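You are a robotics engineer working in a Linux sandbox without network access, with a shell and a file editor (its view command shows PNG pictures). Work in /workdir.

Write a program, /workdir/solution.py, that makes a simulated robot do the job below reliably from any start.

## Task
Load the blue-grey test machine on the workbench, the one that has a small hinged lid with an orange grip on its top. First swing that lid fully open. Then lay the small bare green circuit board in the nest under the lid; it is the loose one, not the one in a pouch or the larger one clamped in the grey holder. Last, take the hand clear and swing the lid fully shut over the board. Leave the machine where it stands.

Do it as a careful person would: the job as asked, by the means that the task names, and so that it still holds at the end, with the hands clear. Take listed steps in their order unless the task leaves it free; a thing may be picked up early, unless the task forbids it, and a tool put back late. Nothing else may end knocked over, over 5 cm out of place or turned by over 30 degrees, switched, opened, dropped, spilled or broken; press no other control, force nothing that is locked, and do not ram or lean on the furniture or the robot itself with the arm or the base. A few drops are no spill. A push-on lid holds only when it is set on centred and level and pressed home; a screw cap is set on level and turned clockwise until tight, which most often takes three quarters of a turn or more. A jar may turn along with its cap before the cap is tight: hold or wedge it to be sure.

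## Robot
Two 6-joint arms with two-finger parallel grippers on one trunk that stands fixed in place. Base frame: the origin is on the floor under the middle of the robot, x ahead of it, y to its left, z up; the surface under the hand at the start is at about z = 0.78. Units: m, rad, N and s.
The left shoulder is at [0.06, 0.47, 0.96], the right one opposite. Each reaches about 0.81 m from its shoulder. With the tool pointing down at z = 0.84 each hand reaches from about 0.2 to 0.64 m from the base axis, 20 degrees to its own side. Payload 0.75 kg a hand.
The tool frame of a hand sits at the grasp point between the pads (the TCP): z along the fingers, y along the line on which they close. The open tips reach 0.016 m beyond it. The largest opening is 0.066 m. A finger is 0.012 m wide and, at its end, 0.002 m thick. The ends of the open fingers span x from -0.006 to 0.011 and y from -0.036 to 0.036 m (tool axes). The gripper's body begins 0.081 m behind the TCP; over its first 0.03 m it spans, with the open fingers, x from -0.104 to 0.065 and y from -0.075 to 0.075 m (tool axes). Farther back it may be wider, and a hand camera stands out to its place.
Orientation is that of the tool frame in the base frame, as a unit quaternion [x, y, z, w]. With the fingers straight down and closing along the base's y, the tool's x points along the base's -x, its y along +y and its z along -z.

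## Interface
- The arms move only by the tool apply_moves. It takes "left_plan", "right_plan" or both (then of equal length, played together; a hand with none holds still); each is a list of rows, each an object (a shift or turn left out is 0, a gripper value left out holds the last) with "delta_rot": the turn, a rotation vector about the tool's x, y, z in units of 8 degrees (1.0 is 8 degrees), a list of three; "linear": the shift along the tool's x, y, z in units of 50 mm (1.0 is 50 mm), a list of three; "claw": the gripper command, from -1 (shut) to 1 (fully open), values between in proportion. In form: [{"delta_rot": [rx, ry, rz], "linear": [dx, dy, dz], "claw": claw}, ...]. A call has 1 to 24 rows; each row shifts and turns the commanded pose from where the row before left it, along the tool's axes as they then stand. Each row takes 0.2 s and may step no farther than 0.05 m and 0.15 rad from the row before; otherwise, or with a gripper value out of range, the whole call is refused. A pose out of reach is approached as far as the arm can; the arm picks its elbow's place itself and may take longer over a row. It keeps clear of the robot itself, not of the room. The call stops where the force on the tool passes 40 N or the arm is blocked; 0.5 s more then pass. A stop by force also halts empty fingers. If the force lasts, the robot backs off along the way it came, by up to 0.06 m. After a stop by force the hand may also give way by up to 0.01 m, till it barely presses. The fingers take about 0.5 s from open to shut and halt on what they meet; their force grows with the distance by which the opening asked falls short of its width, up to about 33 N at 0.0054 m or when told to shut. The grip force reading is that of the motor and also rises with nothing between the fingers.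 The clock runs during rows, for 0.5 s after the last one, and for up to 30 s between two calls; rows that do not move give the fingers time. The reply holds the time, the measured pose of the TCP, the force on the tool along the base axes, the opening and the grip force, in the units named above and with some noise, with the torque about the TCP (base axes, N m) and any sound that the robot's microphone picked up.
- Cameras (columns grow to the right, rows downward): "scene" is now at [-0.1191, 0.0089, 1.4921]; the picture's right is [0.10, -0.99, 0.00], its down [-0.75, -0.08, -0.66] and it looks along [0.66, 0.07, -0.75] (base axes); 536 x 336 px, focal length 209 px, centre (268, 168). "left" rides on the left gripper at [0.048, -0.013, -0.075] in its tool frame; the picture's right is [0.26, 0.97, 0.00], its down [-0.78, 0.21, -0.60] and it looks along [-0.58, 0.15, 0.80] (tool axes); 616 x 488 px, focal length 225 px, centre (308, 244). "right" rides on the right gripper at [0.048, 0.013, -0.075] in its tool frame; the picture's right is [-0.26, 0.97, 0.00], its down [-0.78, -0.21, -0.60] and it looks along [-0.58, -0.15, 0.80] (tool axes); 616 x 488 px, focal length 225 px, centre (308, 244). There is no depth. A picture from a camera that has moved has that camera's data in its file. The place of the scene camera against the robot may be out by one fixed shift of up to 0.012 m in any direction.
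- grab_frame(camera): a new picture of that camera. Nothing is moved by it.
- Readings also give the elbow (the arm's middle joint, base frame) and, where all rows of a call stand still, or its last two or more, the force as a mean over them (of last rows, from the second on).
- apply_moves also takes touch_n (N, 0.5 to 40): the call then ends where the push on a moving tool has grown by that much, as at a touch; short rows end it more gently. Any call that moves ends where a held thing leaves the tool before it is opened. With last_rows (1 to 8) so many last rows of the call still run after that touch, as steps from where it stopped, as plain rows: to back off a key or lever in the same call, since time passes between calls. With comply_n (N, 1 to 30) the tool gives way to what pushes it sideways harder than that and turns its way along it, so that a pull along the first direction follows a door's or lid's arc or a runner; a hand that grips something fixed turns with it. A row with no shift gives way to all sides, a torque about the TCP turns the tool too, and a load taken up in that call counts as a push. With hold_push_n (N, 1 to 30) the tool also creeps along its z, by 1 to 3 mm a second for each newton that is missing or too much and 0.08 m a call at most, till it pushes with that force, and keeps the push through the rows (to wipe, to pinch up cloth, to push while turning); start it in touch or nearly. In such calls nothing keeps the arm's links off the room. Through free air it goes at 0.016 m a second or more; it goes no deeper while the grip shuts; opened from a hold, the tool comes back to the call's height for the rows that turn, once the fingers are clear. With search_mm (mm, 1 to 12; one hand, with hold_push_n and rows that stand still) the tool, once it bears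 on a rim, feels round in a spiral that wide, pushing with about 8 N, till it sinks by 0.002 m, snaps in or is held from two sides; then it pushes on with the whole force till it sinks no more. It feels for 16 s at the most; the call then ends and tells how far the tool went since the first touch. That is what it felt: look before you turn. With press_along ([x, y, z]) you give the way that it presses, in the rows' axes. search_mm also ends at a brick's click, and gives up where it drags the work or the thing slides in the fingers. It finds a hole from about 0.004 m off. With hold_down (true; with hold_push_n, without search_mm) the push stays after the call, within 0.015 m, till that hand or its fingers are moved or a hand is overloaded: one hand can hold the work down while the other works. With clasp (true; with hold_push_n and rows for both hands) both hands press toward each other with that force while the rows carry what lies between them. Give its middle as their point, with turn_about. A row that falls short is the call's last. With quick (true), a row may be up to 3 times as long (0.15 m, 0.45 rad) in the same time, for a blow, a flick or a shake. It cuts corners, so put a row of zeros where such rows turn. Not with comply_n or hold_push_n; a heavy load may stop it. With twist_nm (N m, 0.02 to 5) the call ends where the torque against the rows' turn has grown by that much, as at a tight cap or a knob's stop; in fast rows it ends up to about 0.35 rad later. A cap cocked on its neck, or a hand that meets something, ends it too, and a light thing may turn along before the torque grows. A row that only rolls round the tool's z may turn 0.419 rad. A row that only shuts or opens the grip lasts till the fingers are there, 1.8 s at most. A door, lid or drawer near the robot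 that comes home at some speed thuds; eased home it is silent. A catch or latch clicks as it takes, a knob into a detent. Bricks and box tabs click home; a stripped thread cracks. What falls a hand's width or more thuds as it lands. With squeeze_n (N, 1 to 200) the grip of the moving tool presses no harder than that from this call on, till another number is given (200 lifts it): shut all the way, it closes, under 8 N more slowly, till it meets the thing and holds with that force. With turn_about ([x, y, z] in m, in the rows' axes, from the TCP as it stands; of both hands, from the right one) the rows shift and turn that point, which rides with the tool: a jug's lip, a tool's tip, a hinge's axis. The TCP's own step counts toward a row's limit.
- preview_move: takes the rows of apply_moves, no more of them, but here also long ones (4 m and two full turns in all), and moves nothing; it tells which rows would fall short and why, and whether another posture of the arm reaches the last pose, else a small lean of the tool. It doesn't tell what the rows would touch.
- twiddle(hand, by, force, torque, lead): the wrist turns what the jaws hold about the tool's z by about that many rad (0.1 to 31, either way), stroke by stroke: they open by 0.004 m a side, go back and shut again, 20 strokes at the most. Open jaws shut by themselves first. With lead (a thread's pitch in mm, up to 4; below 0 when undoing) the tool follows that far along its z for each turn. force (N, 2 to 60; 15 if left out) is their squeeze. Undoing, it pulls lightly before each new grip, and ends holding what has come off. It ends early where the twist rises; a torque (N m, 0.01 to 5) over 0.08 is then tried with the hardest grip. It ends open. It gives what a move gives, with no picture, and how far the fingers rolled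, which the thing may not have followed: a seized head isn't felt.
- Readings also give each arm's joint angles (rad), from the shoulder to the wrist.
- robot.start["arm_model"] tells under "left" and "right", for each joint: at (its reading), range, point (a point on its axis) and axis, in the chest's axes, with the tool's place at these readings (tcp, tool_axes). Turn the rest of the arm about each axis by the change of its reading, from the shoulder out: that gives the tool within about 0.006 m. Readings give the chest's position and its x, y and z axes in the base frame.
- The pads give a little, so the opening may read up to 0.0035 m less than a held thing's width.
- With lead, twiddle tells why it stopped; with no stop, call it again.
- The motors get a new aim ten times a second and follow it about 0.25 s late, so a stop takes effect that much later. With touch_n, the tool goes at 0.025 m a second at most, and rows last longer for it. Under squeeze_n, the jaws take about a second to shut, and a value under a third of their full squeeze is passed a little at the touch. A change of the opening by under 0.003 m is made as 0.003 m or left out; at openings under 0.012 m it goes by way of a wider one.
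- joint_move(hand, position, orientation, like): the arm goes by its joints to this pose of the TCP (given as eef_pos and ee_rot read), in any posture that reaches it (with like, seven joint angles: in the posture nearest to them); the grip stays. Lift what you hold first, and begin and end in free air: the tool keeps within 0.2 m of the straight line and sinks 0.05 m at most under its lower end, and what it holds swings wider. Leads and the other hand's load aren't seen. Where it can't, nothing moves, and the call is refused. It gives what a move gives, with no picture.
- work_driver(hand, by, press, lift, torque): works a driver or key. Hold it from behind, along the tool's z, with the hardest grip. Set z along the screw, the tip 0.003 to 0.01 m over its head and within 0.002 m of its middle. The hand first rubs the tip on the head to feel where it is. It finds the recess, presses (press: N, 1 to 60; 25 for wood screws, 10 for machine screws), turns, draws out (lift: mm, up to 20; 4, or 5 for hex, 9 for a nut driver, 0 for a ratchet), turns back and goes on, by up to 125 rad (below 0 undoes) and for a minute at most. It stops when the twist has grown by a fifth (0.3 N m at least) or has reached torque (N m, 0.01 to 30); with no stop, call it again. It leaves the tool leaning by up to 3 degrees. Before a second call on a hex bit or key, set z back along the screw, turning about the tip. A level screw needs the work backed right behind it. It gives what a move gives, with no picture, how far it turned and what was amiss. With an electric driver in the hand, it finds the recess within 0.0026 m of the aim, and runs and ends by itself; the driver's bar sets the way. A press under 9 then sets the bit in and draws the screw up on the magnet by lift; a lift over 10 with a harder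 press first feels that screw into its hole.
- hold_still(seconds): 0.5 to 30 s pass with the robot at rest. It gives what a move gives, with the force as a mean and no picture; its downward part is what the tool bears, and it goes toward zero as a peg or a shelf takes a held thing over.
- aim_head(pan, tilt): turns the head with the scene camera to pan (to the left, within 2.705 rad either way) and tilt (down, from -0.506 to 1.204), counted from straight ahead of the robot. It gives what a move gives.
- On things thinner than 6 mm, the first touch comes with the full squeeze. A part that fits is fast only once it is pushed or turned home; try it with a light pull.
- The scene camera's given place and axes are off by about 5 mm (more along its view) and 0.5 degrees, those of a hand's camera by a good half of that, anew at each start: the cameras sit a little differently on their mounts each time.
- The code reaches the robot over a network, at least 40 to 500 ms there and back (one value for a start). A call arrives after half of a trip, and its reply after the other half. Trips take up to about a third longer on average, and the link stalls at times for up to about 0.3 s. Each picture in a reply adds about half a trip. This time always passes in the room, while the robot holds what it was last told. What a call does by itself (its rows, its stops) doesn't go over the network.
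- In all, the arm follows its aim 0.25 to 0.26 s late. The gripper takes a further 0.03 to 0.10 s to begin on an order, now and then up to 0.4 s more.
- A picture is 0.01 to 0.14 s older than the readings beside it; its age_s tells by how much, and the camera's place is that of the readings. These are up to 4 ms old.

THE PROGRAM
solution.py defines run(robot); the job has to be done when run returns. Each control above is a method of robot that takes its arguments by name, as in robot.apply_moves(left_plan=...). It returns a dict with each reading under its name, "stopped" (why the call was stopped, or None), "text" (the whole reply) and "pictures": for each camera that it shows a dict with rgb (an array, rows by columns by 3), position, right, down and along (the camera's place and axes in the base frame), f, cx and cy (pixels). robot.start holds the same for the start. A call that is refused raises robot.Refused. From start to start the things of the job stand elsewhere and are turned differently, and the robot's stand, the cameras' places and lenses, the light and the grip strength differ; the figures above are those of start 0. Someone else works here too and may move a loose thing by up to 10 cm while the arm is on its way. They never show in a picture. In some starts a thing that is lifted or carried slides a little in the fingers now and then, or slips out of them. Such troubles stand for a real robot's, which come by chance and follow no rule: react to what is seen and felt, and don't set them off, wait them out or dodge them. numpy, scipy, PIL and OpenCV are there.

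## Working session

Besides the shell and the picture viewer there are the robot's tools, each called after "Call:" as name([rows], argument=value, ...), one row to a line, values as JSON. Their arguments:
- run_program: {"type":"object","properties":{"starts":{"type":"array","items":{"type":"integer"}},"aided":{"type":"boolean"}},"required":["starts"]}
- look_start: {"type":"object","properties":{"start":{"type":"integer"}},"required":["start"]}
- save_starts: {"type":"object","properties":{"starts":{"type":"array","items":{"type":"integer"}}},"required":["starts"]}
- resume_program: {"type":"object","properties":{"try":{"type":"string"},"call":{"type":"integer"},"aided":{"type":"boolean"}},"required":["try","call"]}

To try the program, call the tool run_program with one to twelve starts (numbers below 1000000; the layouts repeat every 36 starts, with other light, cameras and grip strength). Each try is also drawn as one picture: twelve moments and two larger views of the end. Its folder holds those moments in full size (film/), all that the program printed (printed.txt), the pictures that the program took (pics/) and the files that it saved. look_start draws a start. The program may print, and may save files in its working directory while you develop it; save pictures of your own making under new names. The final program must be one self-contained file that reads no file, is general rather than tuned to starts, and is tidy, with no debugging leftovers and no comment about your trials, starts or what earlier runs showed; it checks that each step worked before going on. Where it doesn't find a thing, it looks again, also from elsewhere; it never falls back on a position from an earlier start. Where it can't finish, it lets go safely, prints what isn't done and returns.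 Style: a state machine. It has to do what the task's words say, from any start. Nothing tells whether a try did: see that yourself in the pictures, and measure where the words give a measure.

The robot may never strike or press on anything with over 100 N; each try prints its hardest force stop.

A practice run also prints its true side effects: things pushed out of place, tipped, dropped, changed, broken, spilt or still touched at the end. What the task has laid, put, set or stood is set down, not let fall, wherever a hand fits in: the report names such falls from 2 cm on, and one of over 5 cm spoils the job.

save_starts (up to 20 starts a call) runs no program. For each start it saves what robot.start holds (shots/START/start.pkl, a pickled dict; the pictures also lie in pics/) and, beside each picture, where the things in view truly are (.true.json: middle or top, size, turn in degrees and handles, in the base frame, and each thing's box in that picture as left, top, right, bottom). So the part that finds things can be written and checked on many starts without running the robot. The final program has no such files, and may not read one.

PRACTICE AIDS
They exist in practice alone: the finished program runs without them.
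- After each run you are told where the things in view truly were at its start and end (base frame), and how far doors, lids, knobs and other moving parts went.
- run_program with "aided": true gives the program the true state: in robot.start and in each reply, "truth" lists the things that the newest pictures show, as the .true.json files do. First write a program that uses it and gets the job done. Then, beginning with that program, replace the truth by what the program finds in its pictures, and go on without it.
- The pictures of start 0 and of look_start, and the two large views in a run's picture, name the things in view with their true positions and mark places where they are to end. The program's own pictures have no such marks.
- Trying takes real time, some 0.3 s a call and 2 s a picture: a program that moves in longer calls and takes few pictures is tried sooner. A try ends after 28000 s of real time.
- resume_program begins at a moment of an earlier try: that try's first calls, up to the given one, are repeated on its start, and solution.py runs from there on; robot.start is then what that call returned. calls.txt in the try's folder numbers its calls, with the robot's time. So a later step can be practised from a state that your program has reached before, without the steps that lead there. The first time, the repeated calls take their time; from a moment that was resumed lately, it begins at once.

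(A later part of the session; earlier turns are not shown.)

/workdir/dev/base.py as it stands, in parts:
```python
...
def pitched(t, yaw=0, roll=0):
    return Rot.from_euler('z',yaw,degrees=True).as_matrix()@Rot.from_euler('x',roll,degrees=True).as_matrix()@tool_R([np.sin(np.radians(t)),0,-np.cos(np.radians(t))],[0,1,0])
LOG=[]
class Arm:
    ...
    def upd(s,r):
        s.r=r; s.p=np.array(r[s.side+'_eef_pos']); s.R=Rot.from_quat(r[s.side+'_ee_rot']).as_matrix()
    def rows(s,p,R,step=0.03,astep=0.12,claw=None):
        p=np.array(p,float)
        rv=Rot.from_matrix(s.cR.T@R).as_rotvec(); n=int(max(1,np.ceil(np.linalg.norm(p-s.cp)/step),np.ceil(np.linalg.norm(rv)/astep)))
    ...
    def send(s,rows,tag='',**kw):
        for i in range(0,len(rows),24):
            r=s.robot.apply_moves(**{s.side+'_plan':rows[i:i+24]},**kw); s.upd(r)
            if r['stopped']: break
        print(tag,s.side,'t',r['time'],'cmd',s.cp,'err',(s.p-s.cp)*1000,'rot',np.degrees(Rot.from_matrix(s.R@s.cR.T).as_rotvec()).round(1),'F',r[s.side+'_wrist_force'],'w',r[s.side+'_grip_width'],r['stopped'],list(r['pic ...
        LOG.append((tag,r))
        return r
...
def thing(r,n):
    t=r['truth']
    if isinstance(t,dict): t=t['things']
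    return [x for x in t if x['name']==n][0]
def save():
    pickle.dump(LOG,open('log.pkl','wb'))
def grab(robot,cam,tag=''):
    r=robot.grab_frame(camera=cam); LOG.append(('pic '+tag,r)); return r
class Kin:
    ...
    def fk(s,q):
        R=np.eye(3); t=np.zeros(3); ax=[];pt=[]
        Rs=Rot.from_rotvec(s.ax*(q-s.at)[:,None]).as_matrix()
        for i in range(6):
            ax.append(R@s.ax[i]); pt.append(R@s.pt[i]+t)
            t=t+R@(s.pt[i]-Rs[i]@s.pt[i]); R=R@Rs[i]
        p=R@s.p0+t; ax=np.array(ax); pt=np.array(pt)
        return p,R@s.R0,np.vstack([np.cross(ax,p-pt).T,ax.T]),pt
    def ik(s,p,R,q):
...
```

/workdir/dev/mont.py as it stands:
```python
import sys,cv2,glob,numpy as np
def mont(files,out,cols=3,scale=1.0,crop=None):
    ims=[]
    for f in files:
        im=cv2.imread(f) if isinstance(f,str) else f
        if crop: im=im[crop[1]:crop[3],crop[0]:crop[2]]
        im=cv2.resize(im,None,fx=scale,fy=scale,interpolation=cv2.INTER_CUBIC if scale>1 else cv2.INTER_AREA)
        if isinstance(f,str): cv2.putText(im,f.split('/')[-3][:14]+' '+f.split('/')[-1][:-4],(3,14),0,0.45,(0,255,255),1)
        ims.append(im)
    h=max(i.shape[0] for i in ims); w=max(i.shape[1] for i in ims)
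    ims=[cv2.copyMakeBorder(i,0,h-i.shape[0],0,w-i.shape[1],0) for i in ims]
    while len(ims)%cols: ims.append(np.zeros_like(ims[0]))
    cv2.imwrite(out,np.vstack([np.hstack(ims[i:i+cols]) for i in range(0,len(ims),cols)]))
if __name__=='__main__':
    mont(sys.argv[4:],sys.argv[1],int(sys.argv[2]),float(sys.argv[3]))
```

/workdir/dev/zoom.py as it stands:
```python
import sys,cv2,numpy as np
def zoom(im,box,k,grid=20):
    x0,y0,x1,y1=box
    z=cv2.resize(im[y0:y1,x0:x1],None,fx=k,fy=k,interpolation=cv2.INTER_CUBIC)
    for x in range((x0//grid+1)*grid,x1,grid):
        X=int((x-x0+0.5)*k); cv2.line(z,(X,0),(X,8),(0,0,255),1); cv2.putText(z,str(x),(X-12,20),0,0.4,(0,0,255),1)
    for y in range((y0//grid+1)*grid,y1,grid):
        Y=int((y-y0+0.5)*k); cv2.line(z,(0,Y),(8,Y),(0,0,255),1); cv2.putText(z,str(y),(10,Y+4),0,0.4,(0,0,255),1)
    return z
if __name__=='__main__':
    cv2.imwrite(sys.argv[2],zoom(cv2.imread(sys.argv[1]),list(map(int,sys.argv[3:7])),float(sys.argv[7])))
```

Call:
run_program(starts=[8])

```text
start 8: the program ran to its end; ended at 47 s after 24 calls; force stops 0; side effects: none; picture: runs/006_start8/film.png
truly, at the start (base frame, m): tester lid middle [0.399, 0.102, 0.84], turned to -0.0 degrees (shut 0.0, open 95.0); radio module middle [0.443, -0.196, 0.785], turned 67.0 degrees; tester nest top [0.408, 0.102, 0.817], turned -90.0 degrees; tester power switch middle [0.428, -0.022, 0.828], turned to -0.0 degrees (shut 0.0, open 50.0); flash button middle [0.378, -0.008, 0.816], slid to -0.0 (shut 0.0, open 0.002); test button middle [0.378, 0.032, 0.816], slid to -0.0 (shut 0.0, open 0.002); voltage dial middle [0.43, 0.028, 0.823], turned to 0.0 degrees (shut 0.0, open 270.0); tester pressure plate middle [0.408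, 0.102, 0.826], slid to -0.0 (shut 0.0, open 0.012); clock module middle [0.38, -0.25, 0.785], turned -70.0 degrees; module tester middle [0.43, 0.05, 0.818], turned -90.0 degrees; unsealed pouch middle [0.565, -0.13, 0.786], turned -92.0 degrees; unsealed pouch middle [0.565, -0.22, 0.786], turned -87.0 degrees; relay module middle [0.56, 0.21, 0.789], turned -85.0 degrees; relay module middle [0.55, 0.15, 0.789], turned -102.0 degrees; breadboard middle [0.575, -0.053, 0.784], turned -83.0 degrees; index card middle [0.54, -0.33, 0.78], turned -87.0 degrees
truly, at the end (base frame, m): tester lid middle [0.399, 0.102, 0.84], turned to -0.0 degrees (shut 0.0, open 95.0); radio module middle [0.443, -0.196, 0.785], turned 67.0 degrees; tester nest top [0.408, 0.102, 0.817], turned -90.0 degrees; tester pressure plate middle [0.408, 0.102, 0.826], slid to -0.0 (shut 0.0, open 0.012); clock module middle [0.38, -0.25, 0.785], turned -70.0 degrees; test button middle [0.378, 0.032, 0.816], slid to -0.0 (shut 0.0, open 0.002); tester power switch middle [0.428, -0.022, 0.828], turned to -0.0 degrees (shut 0.0, open 50.0); voltage dial middle [0.43, 0.028, 0.823], turned to 0.0 degrees (shut 0.0, open 270.0); module tester middle [0.43, 0.05, 0.818], turned -90.0 degrees; flash button middle [0.378, -0.008, 0.816], slid to -0.0 (shut 0.0, open 0.002); unsealed pouch middle [0.565, -0.22, 0.786], turned -87.0 degrees; relay module middle [0.56, 0.21, 0.789], turned -85.0 degrees; relay module middle [0.55, 0.15, 0.789], turned -102.0 degrees; unsealed pouch middle [0.565, -0.13, 0.786], turned -92.0 degrees; index card middle [0.54, -0.33, 0.78], turned -87.0 degrees; breadboard middle [0.575, -0.053, 0.784], turned -83.0 degrees
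truly, parts that move: tester lid turns from 0 (shut) to 95 (open) degrees: -0 at the start, -0 to -0 on the way, -0 at the end; tester power switch turns from 0 (shut) to 50 (open) degrees: -0 at the start, -0 to -0 on the way, -0 at the end; flash button slides from 0 (shut) to 2 (open) mm: -0 at the start, -0 to -0 on the way, -0 at the end; test button slides from 0 (shut) to 2 (open) mm: -0 at the start, -0 to -0 on the way, -0 at the end; voltage dial turns from 0 (shut) to 270 (open) degrees: 0 at the start, 0 to 0 on the way, 0 at the end; tester pressure plate slides from 0 (shut) to 12 (open) mm: -0 at the start, -0 to -0 on the way, -0 at the end
066 None []
   Q -0.025 cmd-meas mrad [ -2.1 -24.8  -5.    0.6  -3.4  -3.4] step [-5. -5. -5. -5. -5. -5.] fkerr [-0.2 -0.2 -0.4]
 left t 16.7 cmd [0.3514 0.1178 0.9759] err [ -2.6515   0.9374 -14.739 ] rot [1.7 1.  0.1] F [0.1, -1.5, -6.1] w 0.066 None []
   Q -0.03 cmd-meas mrad [ -4.9 -26.5  -8.4   2.2  -2.5  -7.2] step [-5. -5. -5. -5. -5. -5.] fkerr [0.6 0.  0.5]
 left t 18.3 cmd [0.33 0.12 0.95] err [ 2.4 -1.8  5.1] rot [-0.3 -0.7 -0.1] F [1.9, -1.1, 3.0] w 0.066 None []
   Q 0.0 cmd-meas mrad [-0.8  3.  10.7  8.6 -2.8 -1.8] step [30. 30. 30. 30. 30. 30.] fkerr [-0.1  0.4  0.2]
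 left t 19.9 cmd [0.3081 0.1244 0.9259] err [ 2.8099 -1.0188  6.5173] rot [-0.8 -0.8 -0.2] F [2.4, -2.0, 4.8] w 0.066 None []
   Q 0.03 cmd-meas mrad [ 2.5 12.2  3.4  6.1  4.1  2.1] step [30. 30. 30. 30. 30. 30.] fkerr [0.3 0.4 0.5]
   Q hold cmd-meas mrad [ 0.5 11.6 -0.9  8.3  4.  -3.6] step [-0.  0. -0.  0.  0. -0.] fkerr [ 0.   0.2 -0.1]
 left t 25.5 cmd [0.33 0.22 1.  ] err [ 1.1 -4.  -3.9] rot [0.5 0.1 0.1] F [7.8, -11.4, 0.8] w 0.066 None []
 right t 26.9 cmd [ 0.33 -0.12  0.95] err [ 0.7  0.4 -8.4] rot [-0.9  1.  -0.3] F [8.8, 14.1, -1.5] w 0.066 None []
   Q init cmd-meas mrad [  4.  -24.1   9.   -9.4  -5.9   4.7] step [1048.  214. 1706. -344. 1068. 1191.] fkerr [0.1 0.1 0.1]
 right t 29.9 cmd [ 0.2562 -0.1426  0.8773] err [3.9256 3.2066 7.5244] rot [ 1.1 -0.8 -0.1] F [0.1, -0.3, 4.9] w 0.066 None []
   Q 0.1 cmd-meas mrad [ 3.2 12.8 10.3  5.9 -0.2 -2. ] step [100. 100. 100. 100. 100. 100.] fkerr [-0.2 -0.1  0. ]
 right t 35.1 cmd [ 0.3975 -0.1214  1.0428] err [ -1.84    -0.3427 -13.9007] rot [-1.3  1.3 -0.6] F [1.0, 2.6, -6.3] w 0.066 None []
   Q -0.1 cmd-meas mrad [ -3.5 -21.3  -8.   -0.3  -8.3 -12.2] step [-200. -200. -200. -200. -200. -200.] fkerr [ 0.   0.4 -0.1]
 right t 36.1 cmd [ 0.3975 -0.1214  1.0428] err [ -0.84     0.3573 -12.6007] rot [-1.1  0.9 -0.2] F [5.4, 7.6, -2.4] w 0.066 None []
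   Q -0.1 cmd-meas mrad [ -2.2 -19.2  -9.2   1.2   0.8  -7.1] step [ 0.  0. -0.  0.  0. -0.] fkerr [ 0.2 -0.2  0.3]
 right t 41.3 cmd [ 0.2562 -0.1426  0.8773] err [2.5256 2.8066 7.1244] rot [ 1.2 -0.9 -0.1] F [-0.1, -0.5, 3.4] w 0.066 None []
   Q 0.1 cmd-meas mrad [-0.1 16.3  3.4  7.2  4.9 -6.9] step [200. 200. 200. 200. 200. 200.] fkerr [0.  0.4 0.3]
   Q hold cmd-meas mrad [-0.6 15.2  0.4  6.1  6.3 -7.4] step [-0.  0. -0.  0.  0. -0.] fkerr [ 0.3 -0.  -0.1]
 right t 47.2 cmd [ 0.33 -0.22  1.  ] err [ 0.5  0.8 -4.7] rot [-0.3  0.4 -0.2] F [7.0, 9.4, 0.2] w 0.066 None []
```

```bash
cd /workdir; grep Q runs/006_start8/printed.txt | head -14 | cut -c1-140
```

```text
   Q init cmd-meas mrad [ 1.8 13.7  5.5 -3.7 -9.8  3.8] step [1048.  215. 1705. -344. 1068. 1191.] fkerr [ 0.  -0.1  0. ]
   Q 0.06 cmd-meas mrad [ 3.5 13.   3.8  7.3  3.8  3.8] step [60. 60. 60. 60. 60. 60.] fkerr [-0.4  0.4 -0.5]
   Q 0.06 cmd-meas mrad [ 2.6 12.5  2.6  8.2  3.4  2.2] step [-0. -0.  0.  0. -0. -0.] fkerr [-0.   0.1 -0. ]
   Q 0.06 cmd-meas mrad [ 2.2 12.6  1.3  8.4  4.4  1.5] step [-0.  0. -0.  0.  0. -0.] fkerr [ 0.1  0.1 -0.6]
   Q 0.055 cmd-meas mrad [-2.5  6.  -1.7  2.7 -5.4 -2.2] step [-5. -5. -5. -5. -5. -5.] fkerr [-0.2  0.6 -1. ]
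   Q 0.05 cmd-meas mrad [-2.5  1.3 -5.8  1.1 -7.3 -6. ] step [-5. -5. -5. -5. -5. -5.] fkerr [-0.   0.4 -0.7]
   Q 0.04 cmd-meas mrad [-2.7 -7.5 -8.5  0.3 -6.2 -4.5] step [-10. -10. -10. -10. -10. -10.] fkerr [-0.1  0.4 -0.8]
   Q 0.03 cmd-meas mrad [ -3.1 -17.9  -5.9   3.   -7.2  -4.1] step [-10. -10. -10. -10. -10. -10.] fkerr [ 0.2  0.5 -0. ]
   Q 0.02 cmd-meas mrad [ -4.4 -24.8  -9.    2.7  -4.7  -4.1] step [-10. -10. -10. -10. -10. -10.] fkerr [ 0.1 -0.2  0.1]
   Q 0.0 cmd-meas mrad [ -3.5 -25.5  -7.3  -1.5 -10.7  -4.1] step [-20. -20. -20. -20. -20. -20.] fkerr [ 0.2 -0.  -0.1]
   Q -0.02 cmd-meas mrad [ -3.4 -27.1  -1.    0.7  -8.3  -2.2] step [-20. -20. -20. -20. -20. -20.] fkerr [ 0.1  0.5 -0.4]
   Q -0.025 cmd-meas mrad [ -2.1 -24.8  -5.    0.6  -3.4  -3.4] step [-5. -5. -5. -5. -5. -5.] fkerr [-0.2 -0.2 -0.4]
   Q -0.03 cmd-meas mrad [ -4.9 -26.5  -8.4   2.2  -2.5  -7.2] step [-5. -5. -5. -5. -5. -5.] fkerr [0.6 0.  0.5]
   Q 0.0 cmd-meas mrad [-0.8  3.  10.7  8.6 -2.8 -1.8] step [30. 30. 30. 30. 30. 30.] fkerr [-0.1  0.4  0.2]
```

```bash
cd /workdir; cat >> dev/base.py <<'EOF'
LEAD_UP=np.array([2.5,13,4,7,4,2])*1e-3; LEAD_DN=np.array([-3,-24,-6,0,-6,-5])*1e-3
class Arm2(Arm):
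    def __init__(s,robot,side):
        Arm.__init__(s,robot,side); s.K=Kin(robot.start,side); s.lead=np.zeros(6)
    def q(s):
        return s.K.ik(s.p,s.R,np.array(s.r[s.side+'_joint angles'])[s.K.k])[0]
    def path(s,ways,tag='',step=0.02,claw=None,**kw):
        q=s.q(); p0,R0=s.p,s.R; rows=[]
        for p,R in ways:
            p=np.array(p,float); rv=Rot.from_matrix(R0.T@R).as_rotvec()
            n=int(max(1,np.ceil(np.linalg.norm(p-p0)/step),np.ceil(np.linalg.norm(rv)/0.1)))
            for i in range(1,n+1):
                qn,e=s.K.ik(p0+(p-p0)*i/n,R0@Rot.from_rotvec(rv*i/n).as_matrix(),q)
                if e>1e-3: print('UNREACH',e)
                d=qn-q; s.lead=np.where(d>1e-3,LEAD_UP,np.where(d<-1e-3,LEAD_DN,s.lead)); q=qn
                a,A,_,_=s.K.fk(q+s.lead); rows+=s.rows(a,A,step=0.049,astep=0.149,claw=claw)
            p0,R0=p,R
        for i in range(0,len(rows),24):
            r=s.robot.apply_moves(**{s.side+'_plan':rows[i:i+24]},**kw); s.upd(r)
            if r['stopped']: break
        print(tag,s.side,'t',r['time'],'tgt',p0,'err',((s.p-p0)*1000).round(1),'rot',np.degrees(Rot.from_matrix(s.R@R0.T).as_rotvec()).round(1),'F',r[s.side+'_wrist_force'],'w',r[s.side+'_grip_width'],r[s.side+'_gripper_force'],r['stopped'],[l for l in r['text'].split('\n') if 'ound' in l or 'hear' in l])
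        LOG.append((tag,r)); return r
    def to(s,p,R,tag='',**kw): return s.path([(p,R)],tag,**kw)
    def grip(s,w,tag='',**kw):
        s.claw=w/0.033-1; return s.send([dict(claw=s.claw)]*2,tag,**kw)
def lidpt(piv,th,u,n):
    th=np.radians(th); return piv+np.array([-u*np.cos(th)+n*np.sin(th),0,u*np.sin(th)+n*np.cos(th)])
EOF
cat > dev/e4.py <<'EOF'
def run(robot):
    L=Arm2(robot,'left'); R=Arm2(robot,'right')
    piv=np.array(thing(robot.start,'tester lid')['pivot'])
    def lid(r):
        try: print('   LID',thing(r,'tester lid')['now'],thing(r,'module tester')['centre'])
        except Exception as e: print('   LID ?')
    R.to([0.36,-0.13,0.95],pitched(10,yaw=80),'watch')
    P=pitched(25); back=P[:,2]*0.010
    g=lambda th: lidpt(piv,th,0.077,0.012)-back
    L.to(g(0)+[-0.01,0,0.05],P,'above'); grab(robot,'left')
    L.to(g(0),P,'at',step=0.008); grab(robot,'left'); grab(robot,'right')
    L.grip(0,'pinch',squeeze_n=6); grab(robot,'left'); grab(robot,'right')
    L.path([(g(t),P) for t in range(4,25,4)],'lift',step=0.01); lid(grab(robot,'right'))
    L.path([(g(t),P) for t in range(28,53,4)],'lift',step=0.01); lid(grab(robot,'right')); grab(robot,'left')
    L.grip(0.05,'release'); lid(grab(robot,'right'))
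    robot.hold_still(seconds=3); lid(grab(robot,'right'))
    L.grip(0,'pinch',squeeze_n=6)
    L.path([(g(t),P) for t in range(56,97,4)],'lift',step=0.01); lid(grab(robot,'right')); grab(robot,'left')
    L.grip(0.06,'release'); lid(grab(robot,'right'))
    L.to(g(95)+[-0.02,0,0.03],P,'up')
    L.to(piv+[-0.045,0,0.06],pitched(15),'look'); lid(grab(robot,'left'))
    L.to(piv+[-0.045,0,0.02],pitched(15),'look'); lid(grab(robot,'left')); grab(robot,'right')
    L.to(piv+[-0.1,0.05,0.12],pitched(15),'look')
    save()
EOF
cat dev/base.py dev/e4.py > solution.py
```

```text
(no output)
```

Call:
run_program(starts=[7], aided=true)

```text
start 7: the program ran to its end; ended at 37 s after 31 calls; force stops 0; side effects: none; picture: runs/007_start7/film.png
truly, at the start (base frame, m): tester lid middle [0.399, 0.052, 0.84], turned to -0.0 degrees (shut 0.0, open 95.0); radio module middle [0.44, -0.283, 0.785], turned -71.0 degrees; tester nest top [0.408, 0.052, 0.817], turned -90.0 degrees; tester pressure plate middle [0.408, 0.052, 0.826], slid to -0.0 (shut 0.0, open 0.012); flash button middle [0.378, -0.058, 0.816], slid to -0.0 (shut 0.0, open 0.002); tester power switch middle [0.428, -0.072, 0.828], turned to -0.0 degrees (shut 0.0, open 50.0); test button middle [0.378, -0.018, 0.816], slid to -0.0 (shut 0.0, open 0.002); module tester middle [0.43, 0.0, 0.818], turned -90.0 degrees; voltage dial middle [0.43, -0.022, 0.823], turned to 0.0 degrees (shut 0.0, open 270.0); relay module middle [0.56, 0.16, 0.789], turned -85.0 degrees; relay module middle [0.55, 0.1, 0.789], turned -102.0 degrees; clock module middle [0.38, -0.3, 0.785], turned -70.0 degrees; wifi board multipack middle [0.601, 0.319, 0.791], turned -90.0 degrees; unsealed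 pouch middle [0.565, -0.18, 0.786], turned -92.0 degrees; unsealed pouch middle [0.565, -0.27, 0.786], turned -87.0 degrees; breadboard middle [0.575, -0.103, 0.784], turned -83.0 degrees
truly, at the end (base frame, m): tester lid middle [0.399, 0.052, 0.84], turned to -0.0 degrees (shut 0.0, open 95.0); radio module middle [0.44, -0.283, 0.785], turned -71.0 degrees; tester nest top [0.408, 0.052, 0.817], turned -90.0 degrees; tester pressure plate middle [0.408, 0.052, 0.826], slid to -0.0 (shut 0.0, open 0.012); tester power switch middle [0.428, -0.072, 0.828], turned to -0.0 degrees (shut 0.0, open 50.0); flash button middle [0.378, -0.058, 0.816], slid to -0.0 (shut 0.0, open 0.002); test button middle [0.378, -0.018, 0.816], slid to -0.0 (shut 0.0, open 0.002); voltage dial middle [0.43, -0.022, 0.823], turned to 0.0 degrees (shut 0.0, open 270.0); module tester middle [0.43, 0.0, 0.818], turned -90.0 degrees; clock module middle [0.38, -0.3, 0.785], turned -70.0 degrees; unsealed pouch middle [0.565, -0.18, 0.786], turned -92.0 degrees; breadboard middle [0.575, -0.103, 0.784], turned -83.0 degrees; relay module middle [0.56, 0.16, 0.789], turned -85.0 degrees; unsealed pouch middle [0.565, -0.27, 0.786], turned -87.0 degrees; module tester cord middle [0.632, -0.036, 0.809]; index card middle [0.54, -0.38, 0.78], turned -87.0 degrees
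truly, parts that move: tester lid turns from 0 (shut) to 95 (open) degrees: -0 at the start, -0 to 0.1 on the way, -0 at the end; tester pressure plate slides from 0 (shut) to 12 (open) mm: -0 at the start, -0 to -0 on the way, -0 at the end; flash button slides from 0 (shut) to 2 (open) mm: -0 at the start, -0 to -0 on the way, -0 at the end; tester power switch turns from 0 (shut) to 50 (open) degrees: -0 at the start, -0 to -0 on the way, -0 at the end; test button slides from 0 (shut) to 2 (open) mm: -0 at the start, -0 to -0 on the way, -0 at the end; voltage dial turns from 0 (shut) to 270 (open) degrees: 0 at the start, 0 to 0 on the way, 0 at the end
watch right t 3.6 tgt [ 0.36 -0.13  0.95] err [ 0.7  1.1 -1.1] rot [0.3 0.2 0.2] F [0.1, 1.1, 6.0] w 0.0661 0.0 None []
above left t 6.0 tgt [0.3578 0.052  0.9111] err [ 0.6  0.8 -1.1] rot [0.1 0.  0. ] F [-7.3, 15.8, 1.1] w 0.0661 0.1 None []
at left t 8.1 tgt [0.3678 0.052  0.8611] err [ 0.8 -1.5  1.3] rot [-0.1 -0.4 -0.1] F [2.3, -4.6, 5.4] w 0.0661 0.1 None []
pinch left t 10.6 cmd [0.368  0.0541 0.8533] err [ 0.1759 -1.878   6.1087] rot [-0.1 -0.6 -0.3] F [-0.2, -0.2, 4.3] w 0.044 None []
lift left t 12.9 tgt [0.3793 0.052  0.8913] err [ -7.1   0.8 -14.4] rot [0.6 0.4 0. ] F [-1.1, 3.4, -0.7] w 0.0297 6.0 stopped in row 4 (left hand): the held thing left the tool; the commanded pose is now the measured one []
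   LID 0.1 [0.43, 0.0, 0.818]
lift left t 14.9 tgt [0.4068 0.052  0.9171] err [-26.    2.1 -39.2] rot [ 1.6  1.  -0.2] F [1.4, -2.6, 0.5] w 0.0132 0.1 stopped in row 6 (left hand): the held thing left the tool; the commanded pose is now the measured one []
   LID -0.0 [0.43, 0.0, 0.818]
release left t 17.1 cmd [0.4073 0.0524 0.9115] err [-25.812    1.8664 -33.2092] rot [ 1.3  0.1 -0.4] F [-0.9, 2.5, 0.0] w 0.0498 None []
   LID -0.0 [0.43, 0.0, 0.818]
   LID -0.0 [0.43, 0.0, 0.818]
pinch left t 24.6 cmd [0.4073 0.0524 0.9115] err [-26.212    0.8664 -33.0092] rot [ 1.1  0.3 -0.7] F [2.8, -5.7, 0.1] w 0.0 None []
lift left t 28.4 tgt [0.4648 0.052  0.9244] err [-28.4   1.1 -35.3] rot [ 1.2  0.9 -0.3] F [-13.4, 19.5, -1.8] w 0.0 24.0 None []
   LID -0.0 [0.43, 0.0, 0.818]
release left t 31.1 cmd [0.4652 0.0525 0.9183] err [-28.9042   1.0833 -29.0173] rot [ 1.   0.3 -0.1] F [-6.3, 10.0, -1.5] w 0.0602 None []
   LID -0.0 [0.43, 0.0, 0.818]
up left t 32.6 tgt [0.4434 0.052  0.9547] err [-26.8   2.1 -39.2] rot [ 1.7  1.1 -0.1] F [-1.9, 1.4, -8.5] w 0.0602 0.1 None []
look left t 33.8 tgt [0.404 0.052 0.9  ] err [-26.7  -0.3 -29.6] rot [ 0.7  0.2 -0.3] F [-4.9, 6.5, 1.9] w 0.0602 0.0 None []
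   LID -0.0 [0.43, 0.0, 0.818]
look left t 34.8 tgt [0.404 0.052 0.86 ] err [-30.9  -2.7 -25.4] rot [ 0.3  0.4 -0.4] F [-3.7, -1.0, 12.1] w 0.0605 1.8 None []
   LID -0.0 [0.43, 0.0, 0.818]
look left t 36.9 tgt [0.349 0.102 0.96 ] err [-26.4   1.1 -31.7] rot [ 0.8  0.5 -0.2] F [10.5, -17.3, -1.2] w 0.0602 0.0 None []
```

```bash
cd /workdir; ls runs/007_start7/pics/*.png | tr '\n' ' '; python3 - <<'EOF'
import sys,glob; sys.path.insert(0,'dev')
from mont import mont
f=sorted(glob.glob('runs/007_start7/pics/*.png'))[4:10]
mont(f,'v/a.png',3,2.2,(200,120,440,320))
EOF
```

```text
runs/007_start7/pics/000_left.png runs/007_start7/pics/000_right.png runs/007_start7/pics/000_scene.png runs/007_start7/pics/004_left.png runs/007_start7/pics/006_left.png runs/007_start7/pics/007_right.png runs/007_start7/pics/009_left.png runs/007_start7/pics/010_right.png runs/007_start7/pics/013_right.png runs/007_start7/pics/015_right.png runs/007_start7/pics/016_left.png runs/007_start7/pics/018_right.png runs/007_start7/pics/021_right.png runs/007_start7/pics/025_right.png runs/007_start7/pics/026_left.png runs/007_start7/pics/028_right.png runs/007_start7/pics/032_left.png runs/007_start7/pics/034_left.png runs/007_start7/pics/035_right.png 
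```

View /workdir/v/a.png

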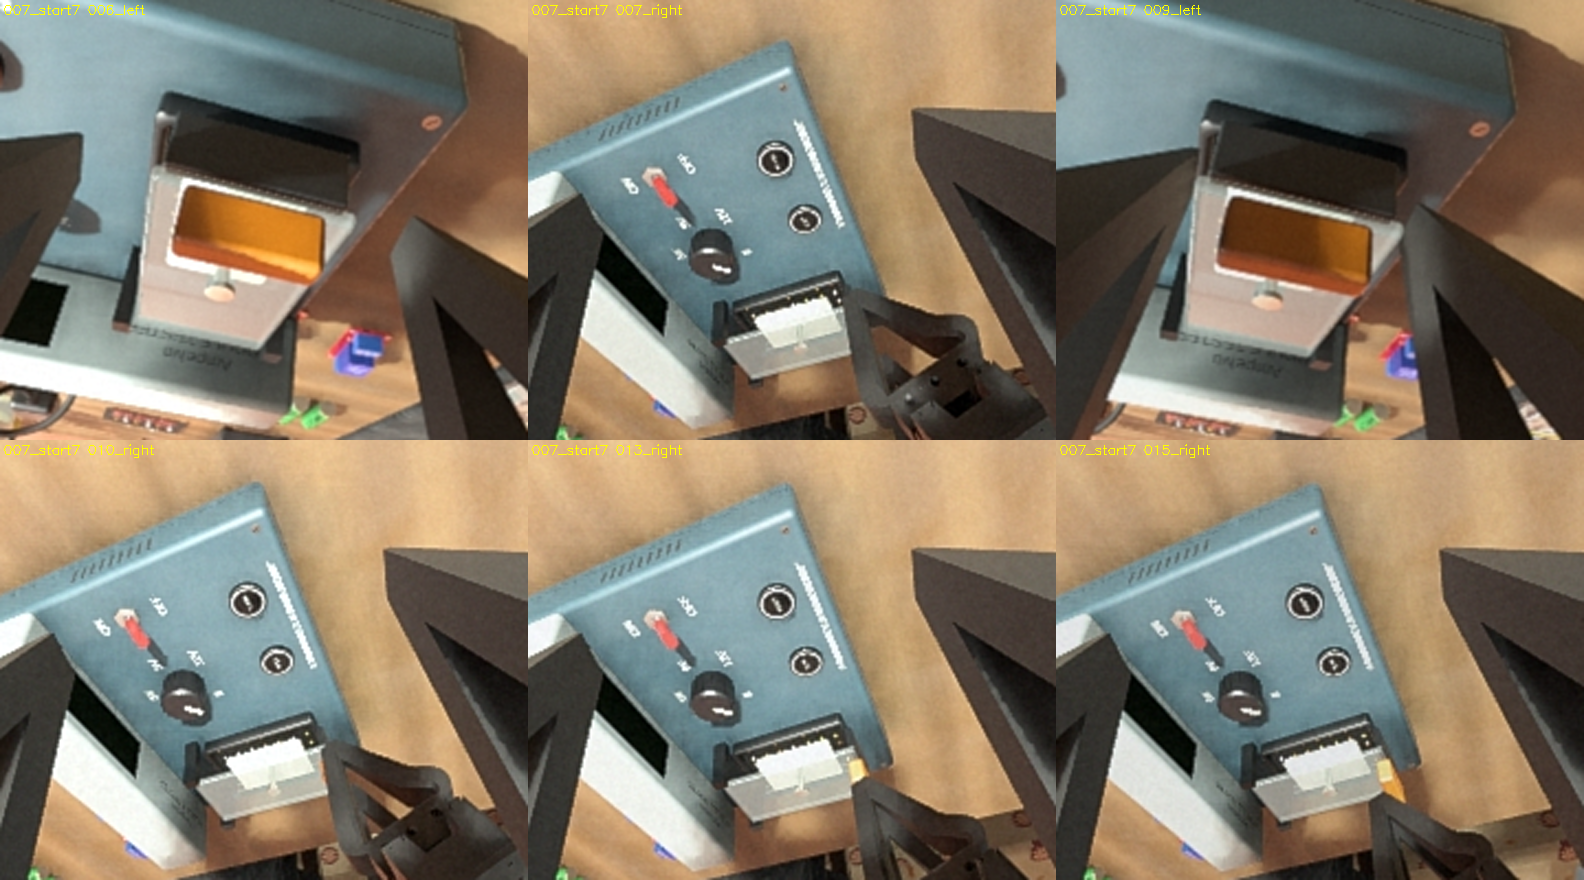

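```bash
cd /workdir; python3 - <<'EOF'
import sys,glob,cv2,numpy as np; sys.path.insert(0,'dev')
from zoom import zoom
im=cv2.imread('runs/005_start8/pics/025_right.png'); g=(255*(im/255.)**0.6).astype(np.uint8)
a=zoom(g,(0,140,616,488),1.5,40)
im=cv2.imread('runs/007_start7/pics/026_left.png'); g=(255*(im/255.)**0.6).astype(np.uint8)
b=zoom(g,(0,140,616,488),1.5,40)
im=cv2.imread('runs/005_start8/pics/016_right.png'); g=(255*(im/255.)**0.6).astype(np.uint8)
c=zoom(g,(350,310,616,488),3.47,20)[:522,:924]
im=cv2.imread('runs/005_start8/pics/014_right.png'); g=(255*(im/255.)**0.6).astype(np.uint8)
d=zoom(g,(280,250,616,470),2.4,20)[:522,:924]
pad=lambda x: cv2.copyMakeBorder(x,0,522-x.shape[0],0,924-x.shape[1],0)
cv2.imwrite('v/a.png',np.vstack([np.hstack([pad(a),pad(b)]),np.hstack([pad(c),pad(d)])]))
EOF
```

```text
(no output)
```

View /workdir/v/a.png

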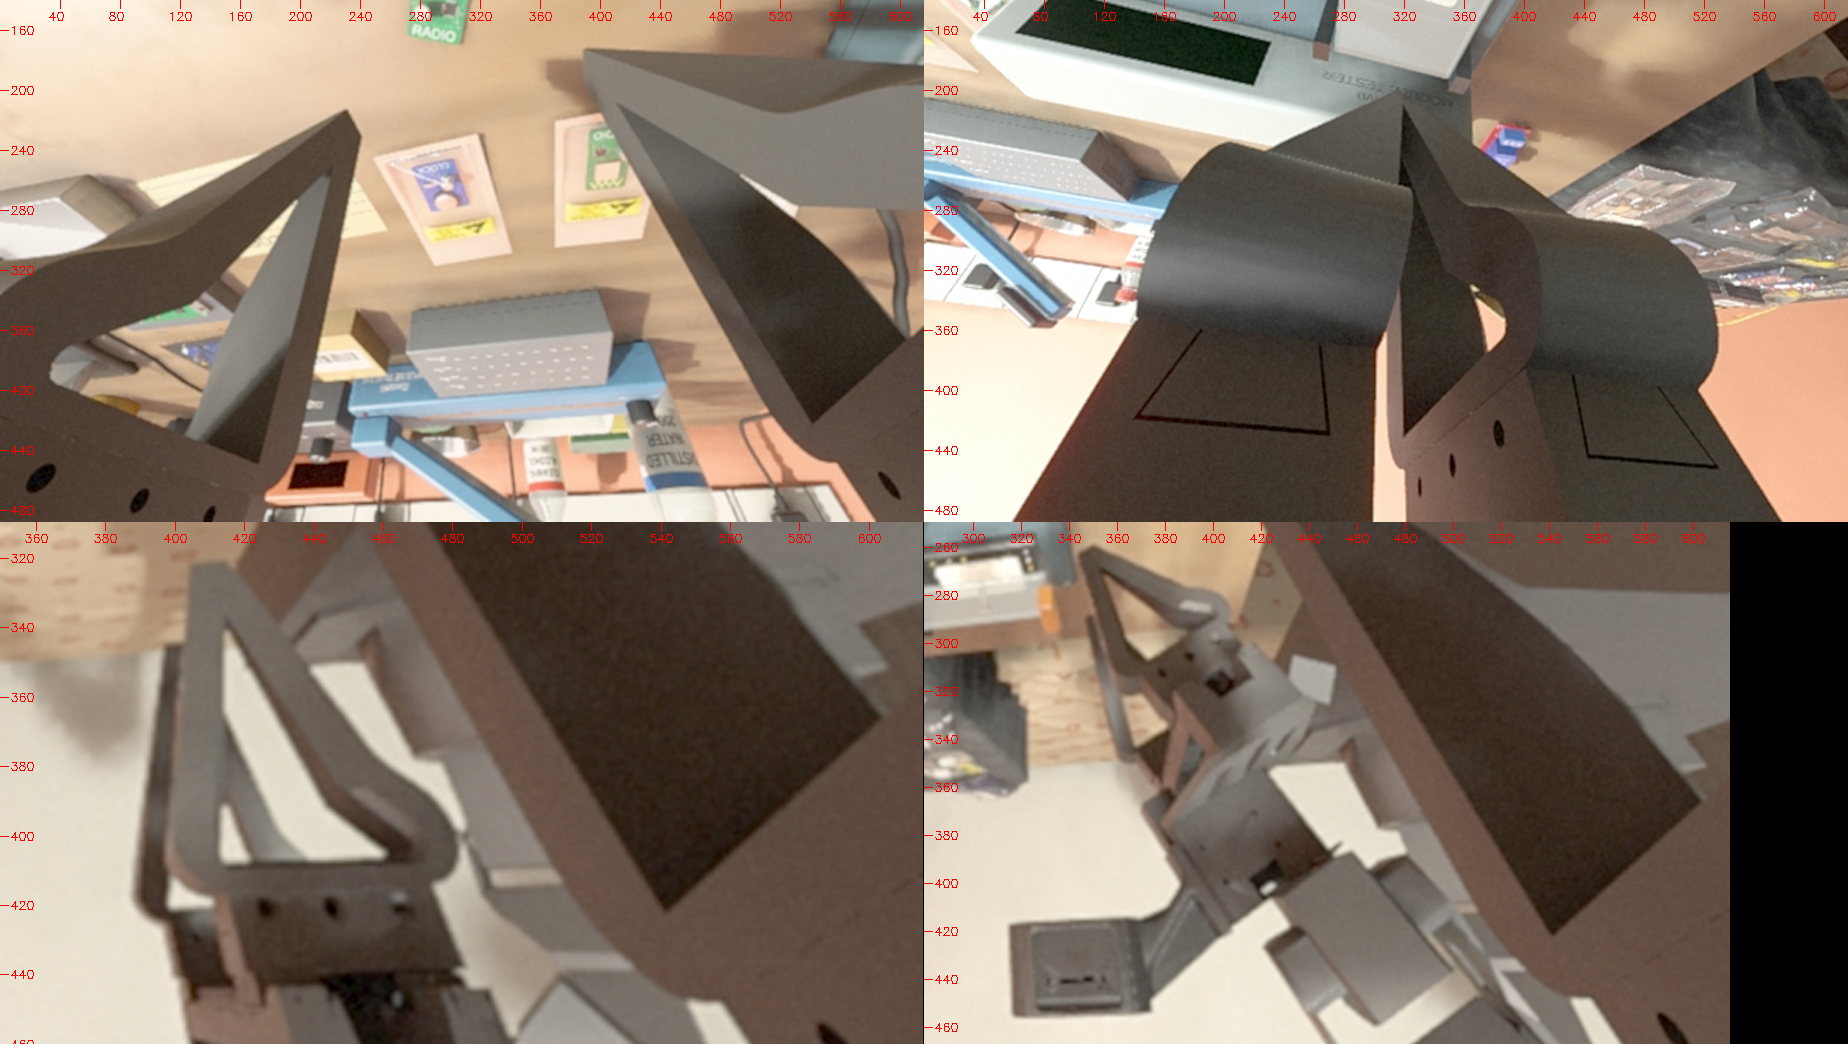

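```bash
cd /workdir; python3 - <<'EOF'
s=open('dev/base.py').read()
s=s.replace("""        s.r=r; s.p=np.array(r[s.side+'_eef_pos']); s.R=Rot.from_quat(r[s.side+'_ee_rot']).as_matrix()
""","""        s.r=r; s.p=np.array(r[s.side+'_eef_pos']); s.R=Rot.from_quat(r[s.side+'_ee_rot']).as_matrix()
        if r['stopped']: s.cp=s.p.copy(); s.cR=s.R.copy()
""")
s=s.replace("[l for l in r['text'].split('\\n') if 'ound' in l or 'hear' in l]","[l for l in r['text'].split('\\n') if not l.startswith(('left','right','chest','head','time'))]")
open('dev/base.py','w').write(s)
s=open('dev/e4.py').read()
s=s.replace("0.012)-back","0.012)-back+[0.002,0,0.008]").replace("L.grip(0,'pinch',squeeze_n=6); grab","L.grip(0,'pinch'); grab").replace("squeeze_n=6","squeeze_n=10")
open('dev/e4.py','w').write(s)
EOF
cat dev/base.py dev/e4.py > solution.py
```

```text
(no output)
```

Call:
run_program(starts=[7], aided=true)

```text
start 7: the program ran to its end; ended at 33 s after 31 calls; force stops 0; side effects: none; picture: runs/008_start7/film.png
truly, at the start (base frame, m): tester lid middle [0.399, 0.052, 0.84], turned to -0.0 degrees (shut 0.0, open 95.0); radio module middle [0.44, -0.283, 0.785], turned -71.0 degrees; tester nest top [0.408, 0.052, 0.817], turned -90.0 degrees; tester pressure plate middle [0.408, 0.052, 0.826], slid to -0.0 (shut 0.0, open 0.012); flash button middle [0.378, -0.058, 0.816], slid to -0.0 (shut 0.0, open 0.002); tester power switch middle [0.428, -0.072, 0.828], turned to -0.0 degrees (shut 0.0, open 50.0); test button middle [0.378, -0.018, 0.816], slid to -0.0 (shut 0.0, open 0.002); module tester middle [0.43, 0.0, 0.818], turned -90.0 degrees; voltage dial middle [0.43, -0.022, 0.823], turned to 0.0 degrees (shut 0.0, open 270.0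); relay module middle [0.56, 0.16, 0.789], turned -85.0 degrees; relay module middle [0.55, 0.1, 0.789], turned -102.0 degrees; clock module middle [0.38, -0.3, 0.785], turned -70.0 degrees; wifi board multipack middle [0.601, 0.319, 0.791], turned -90.0 degrees; unsealed pouch middle [0.565, -0.18, 0.786], turned -92.0 degrees; unsealed pouch middle [0.565, -0.27, 0.786], turned -87.0 degrees; breadboard middle [0.575, -0.103, 0.784], turned -83.0 degrees
truly, at the end (base frame, m): tester lid middle [0.453, 0.052, 0.89], turned to 94.6 degrees (shut 0.0, open 95.0); radio module middle [0.44, -0.283, 0.785], turned -71.0 degrees; tester nest top [0.408, 0.052, 0.817], turned -90.0 degrees; tester pressure plate middle [0.438, 0.052, 0.882], slid to -0.0 (shut 0.0, open 0.012); tester power switch middle [0.428, -0.072, 0.828], turned to -0.0 degrees (shut 0.0, open 50.0); flash button middle [0.378, -0.058, 0.816], slid to -0.0 (shut 0.0, open 0.002); test button middle [0.378, -0.018, 0.816], slid to -0.0 (shut 0.0, open 0.002); voltage dial middle [0.43, -0.022, 0.823], turned to 0.0 degrees (shut 0.0, open 270.0); module tester middle [0.43, 0.0, 0.818], turned -90.0 degrees; clock module middle [0.38, -0.3, 0.785], turned -70.0 degrees; unsealed pouch middle [0.565, -0.18, 0.786], turned -92.0 degrees; breadboard middle [0.575, -0.103, 0.784], turned -83.0 degrees; relay module middle [0.56, 0.16, 0.789], turned -85.0 degrees; unsealed pouch middle [0.565, -0.27, 0.786], turned -87.0 degrees; module tester cord middle [0.632, -0.036, 0.809]; index card middle [0.54, -0.38, 0.78], turned -87.0 degrees
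truly, parts that move: tester lid turns from 0 (shut) to 95 (open) degrees: -0 at the start, -0 to 94.6 on the way, 94.6 at the end; tester pressure plate slides from 0 (shut) to 12 (open) mm: -0 at the start, -0 to -0 on the way, -0 at the end; flash button slides from 0 (shut) to 2 (open) mm: -0 at the start, -0 to -0 on the way, -0 at the end; tester power switch turns from 0 (shut) to 50 (open) degrees: -0 at the start, -0 to -0 on the way, -0 at the end; test button slides from 0 (shut) to 2 (open) mm: -0 at the start, -0 to -0 on the way, -0 at the end; voltage dial turns from 0 (shut) to 270 (open) degrees: 0 at the start, 0 to 0 on the way, 0 at the end
watch right t 3.6 tgt [ 0.36 -0.13  0.95] err [ 0.7  1.1 -1.1] rot [0.3 0.2 0.2] F [0.1, 1.1, 6.0] w 0.0661 0.0 None []
above left t 6.0 tgt [0.3598 0.052  0.9191] err [ 0.3  0.5 -1.7] rot [0.2 0.  0. ] F [-8.7, 18.1, -0.1] w 0.0661 0.1 None []
at left t 8.1 tgt [0.3698 0.052  0.8691] err [ 0.2 -1.6  0.8] rot [ 0.  -0.2 -0.2] F [1.4, -2.9, 5.1] w 0.0661 0.1 None []
pinch left t 9.4 cmd [0.3701 0.054  0.8613] err [ 0.3061 -1.8716  7.731 ] rot [-0.2 -0.7  0. ] F [-2.7, 3.0, 5.6] w 0.0294 None []
lift left t 11.3 tgt [0.3813 0.052  0.8993] err [ -4.    0.8 -10.2] rot [0.8 1.1 0.3] F [-1.4, -0.8, -13.0] w 0.0297 32.9 None []
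   LID 15.8 [0.43, 0.0, 0.818]
lift left t 13.6 tgt [0.4088 0.052  0.9251] err [-6.2  1.2 -5.2] rot [0.6 1.2 0.5] F [-16.0, 22.5, -2.7] w 0.0297 33.9 None []
   LID 45.4 [0.43, 0.0, 0.818]
release left t 15.8 cmd [0.4093 0.0524 0.9195] err [-6.5331  1.037   0.7011] rot [0.3 0.6 0.4] F [-3.0, 5.8, -2.1] w 0.0496 None []
   LID 45.5 [0.43, 0.0, 0.818]
   LID 45.5 [0.43, 0.0, 0.818]
pinch left t 21.8 cmd [0.4093 0.0524 0.9195] err [-6.2331  0.837   1.1011] rot [0.3 0.6 0.4] F [-1.4, 4.1, -0.9] w 0.0297 None []
lift left t 24.8 tgt [0.4668 0.052  0.9324] err [-0.4  1.5  2.1] rot [-0.2  0.   0.5] F [-15.8, 20.6, -0.5] w 0.0297 10.0 None []
   LID 94.6 [0.43, 0.0, 0.818]
release left t 27.1 cmd [0.4672 0.0525 0.9263] err [-0.7307  1.948   8.0971] rot [-0.5 -0.4  0.6] F [-7.0, 10.5, -3.6] w 0.0596 None []
   LID 94.6 [0.43, 0.0, 0.818]
up left t 28.1 tgt [0.4454 0.052  0.9627] err [ 0.1 -1.7 -5.5] rot [0.4 0.6 0.1] F [16.0, -20.8, 0.8] w 0.0596 0.1 None []
look left t 29.5 tgt [0.404 0.052 0.9  ] err [-0.7 -2.1  0. ] rot [ 0.  -0.1 -0.2] F [3.8, -3.4, 5.5] w 0.0596 0.1 None []
   LID 94.6 [0.43, 0.0, 0.818]
look left t 30.8 tgt [0.404 0.052 0.86 ] err [-0.3 -1.4  1.3] rot [ 0.1 -0.2  0. ] F [1.5, -5.6, 5.9] w 0.0596 0.0 None []
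   LID 94.6 [0.43, 0.0, 0.818]
look left t 32.9 tgt [0.349 0.102 0.96 ] err [-0.6 -0.5 -0.8] rot [ 0.1 -0.1  0.2] F [11.7, -16.8, 0.2] w 0.0596 0.2 None []
```

```bash
cd /workdir; python3 - <<'EOF'
import sys,glob,cv2,numpy as np; sys.path.insert(0,'dev')
from zoom import zoom
from mont import mont
f=sorted(glob.glob('runs/008_start7/pics/*.png')); print(f[-7:])
a=zoom(cv2.imread(f[-3]),(60,0,460,330),2.2,40)
b=zoom(cv2.imread(f[-2]),(60,0,460,330),2.2,40)
c=zoom(cv2.imread(f[-5]),(60,0,460,330),2.2,40)
d=zoom(cv2.imread(f[-4]),(230,150,430,315),4.4,20)
mont([a,b,c,d],'v/a.png',2,1)
EOF
```

```text
['runs/008_start7/pics/021_right.png', 'runs/008_start7/pics/025_right.png', 'runs/008_start7/pics/026_left.png', 'runs/008_start7/pics/028_right.png', 'runs/008_start7/pics/031_left.png', 'runs/008_start7/pics/034_left.png', 'runs/008_start7/pics/035_right.png']
```

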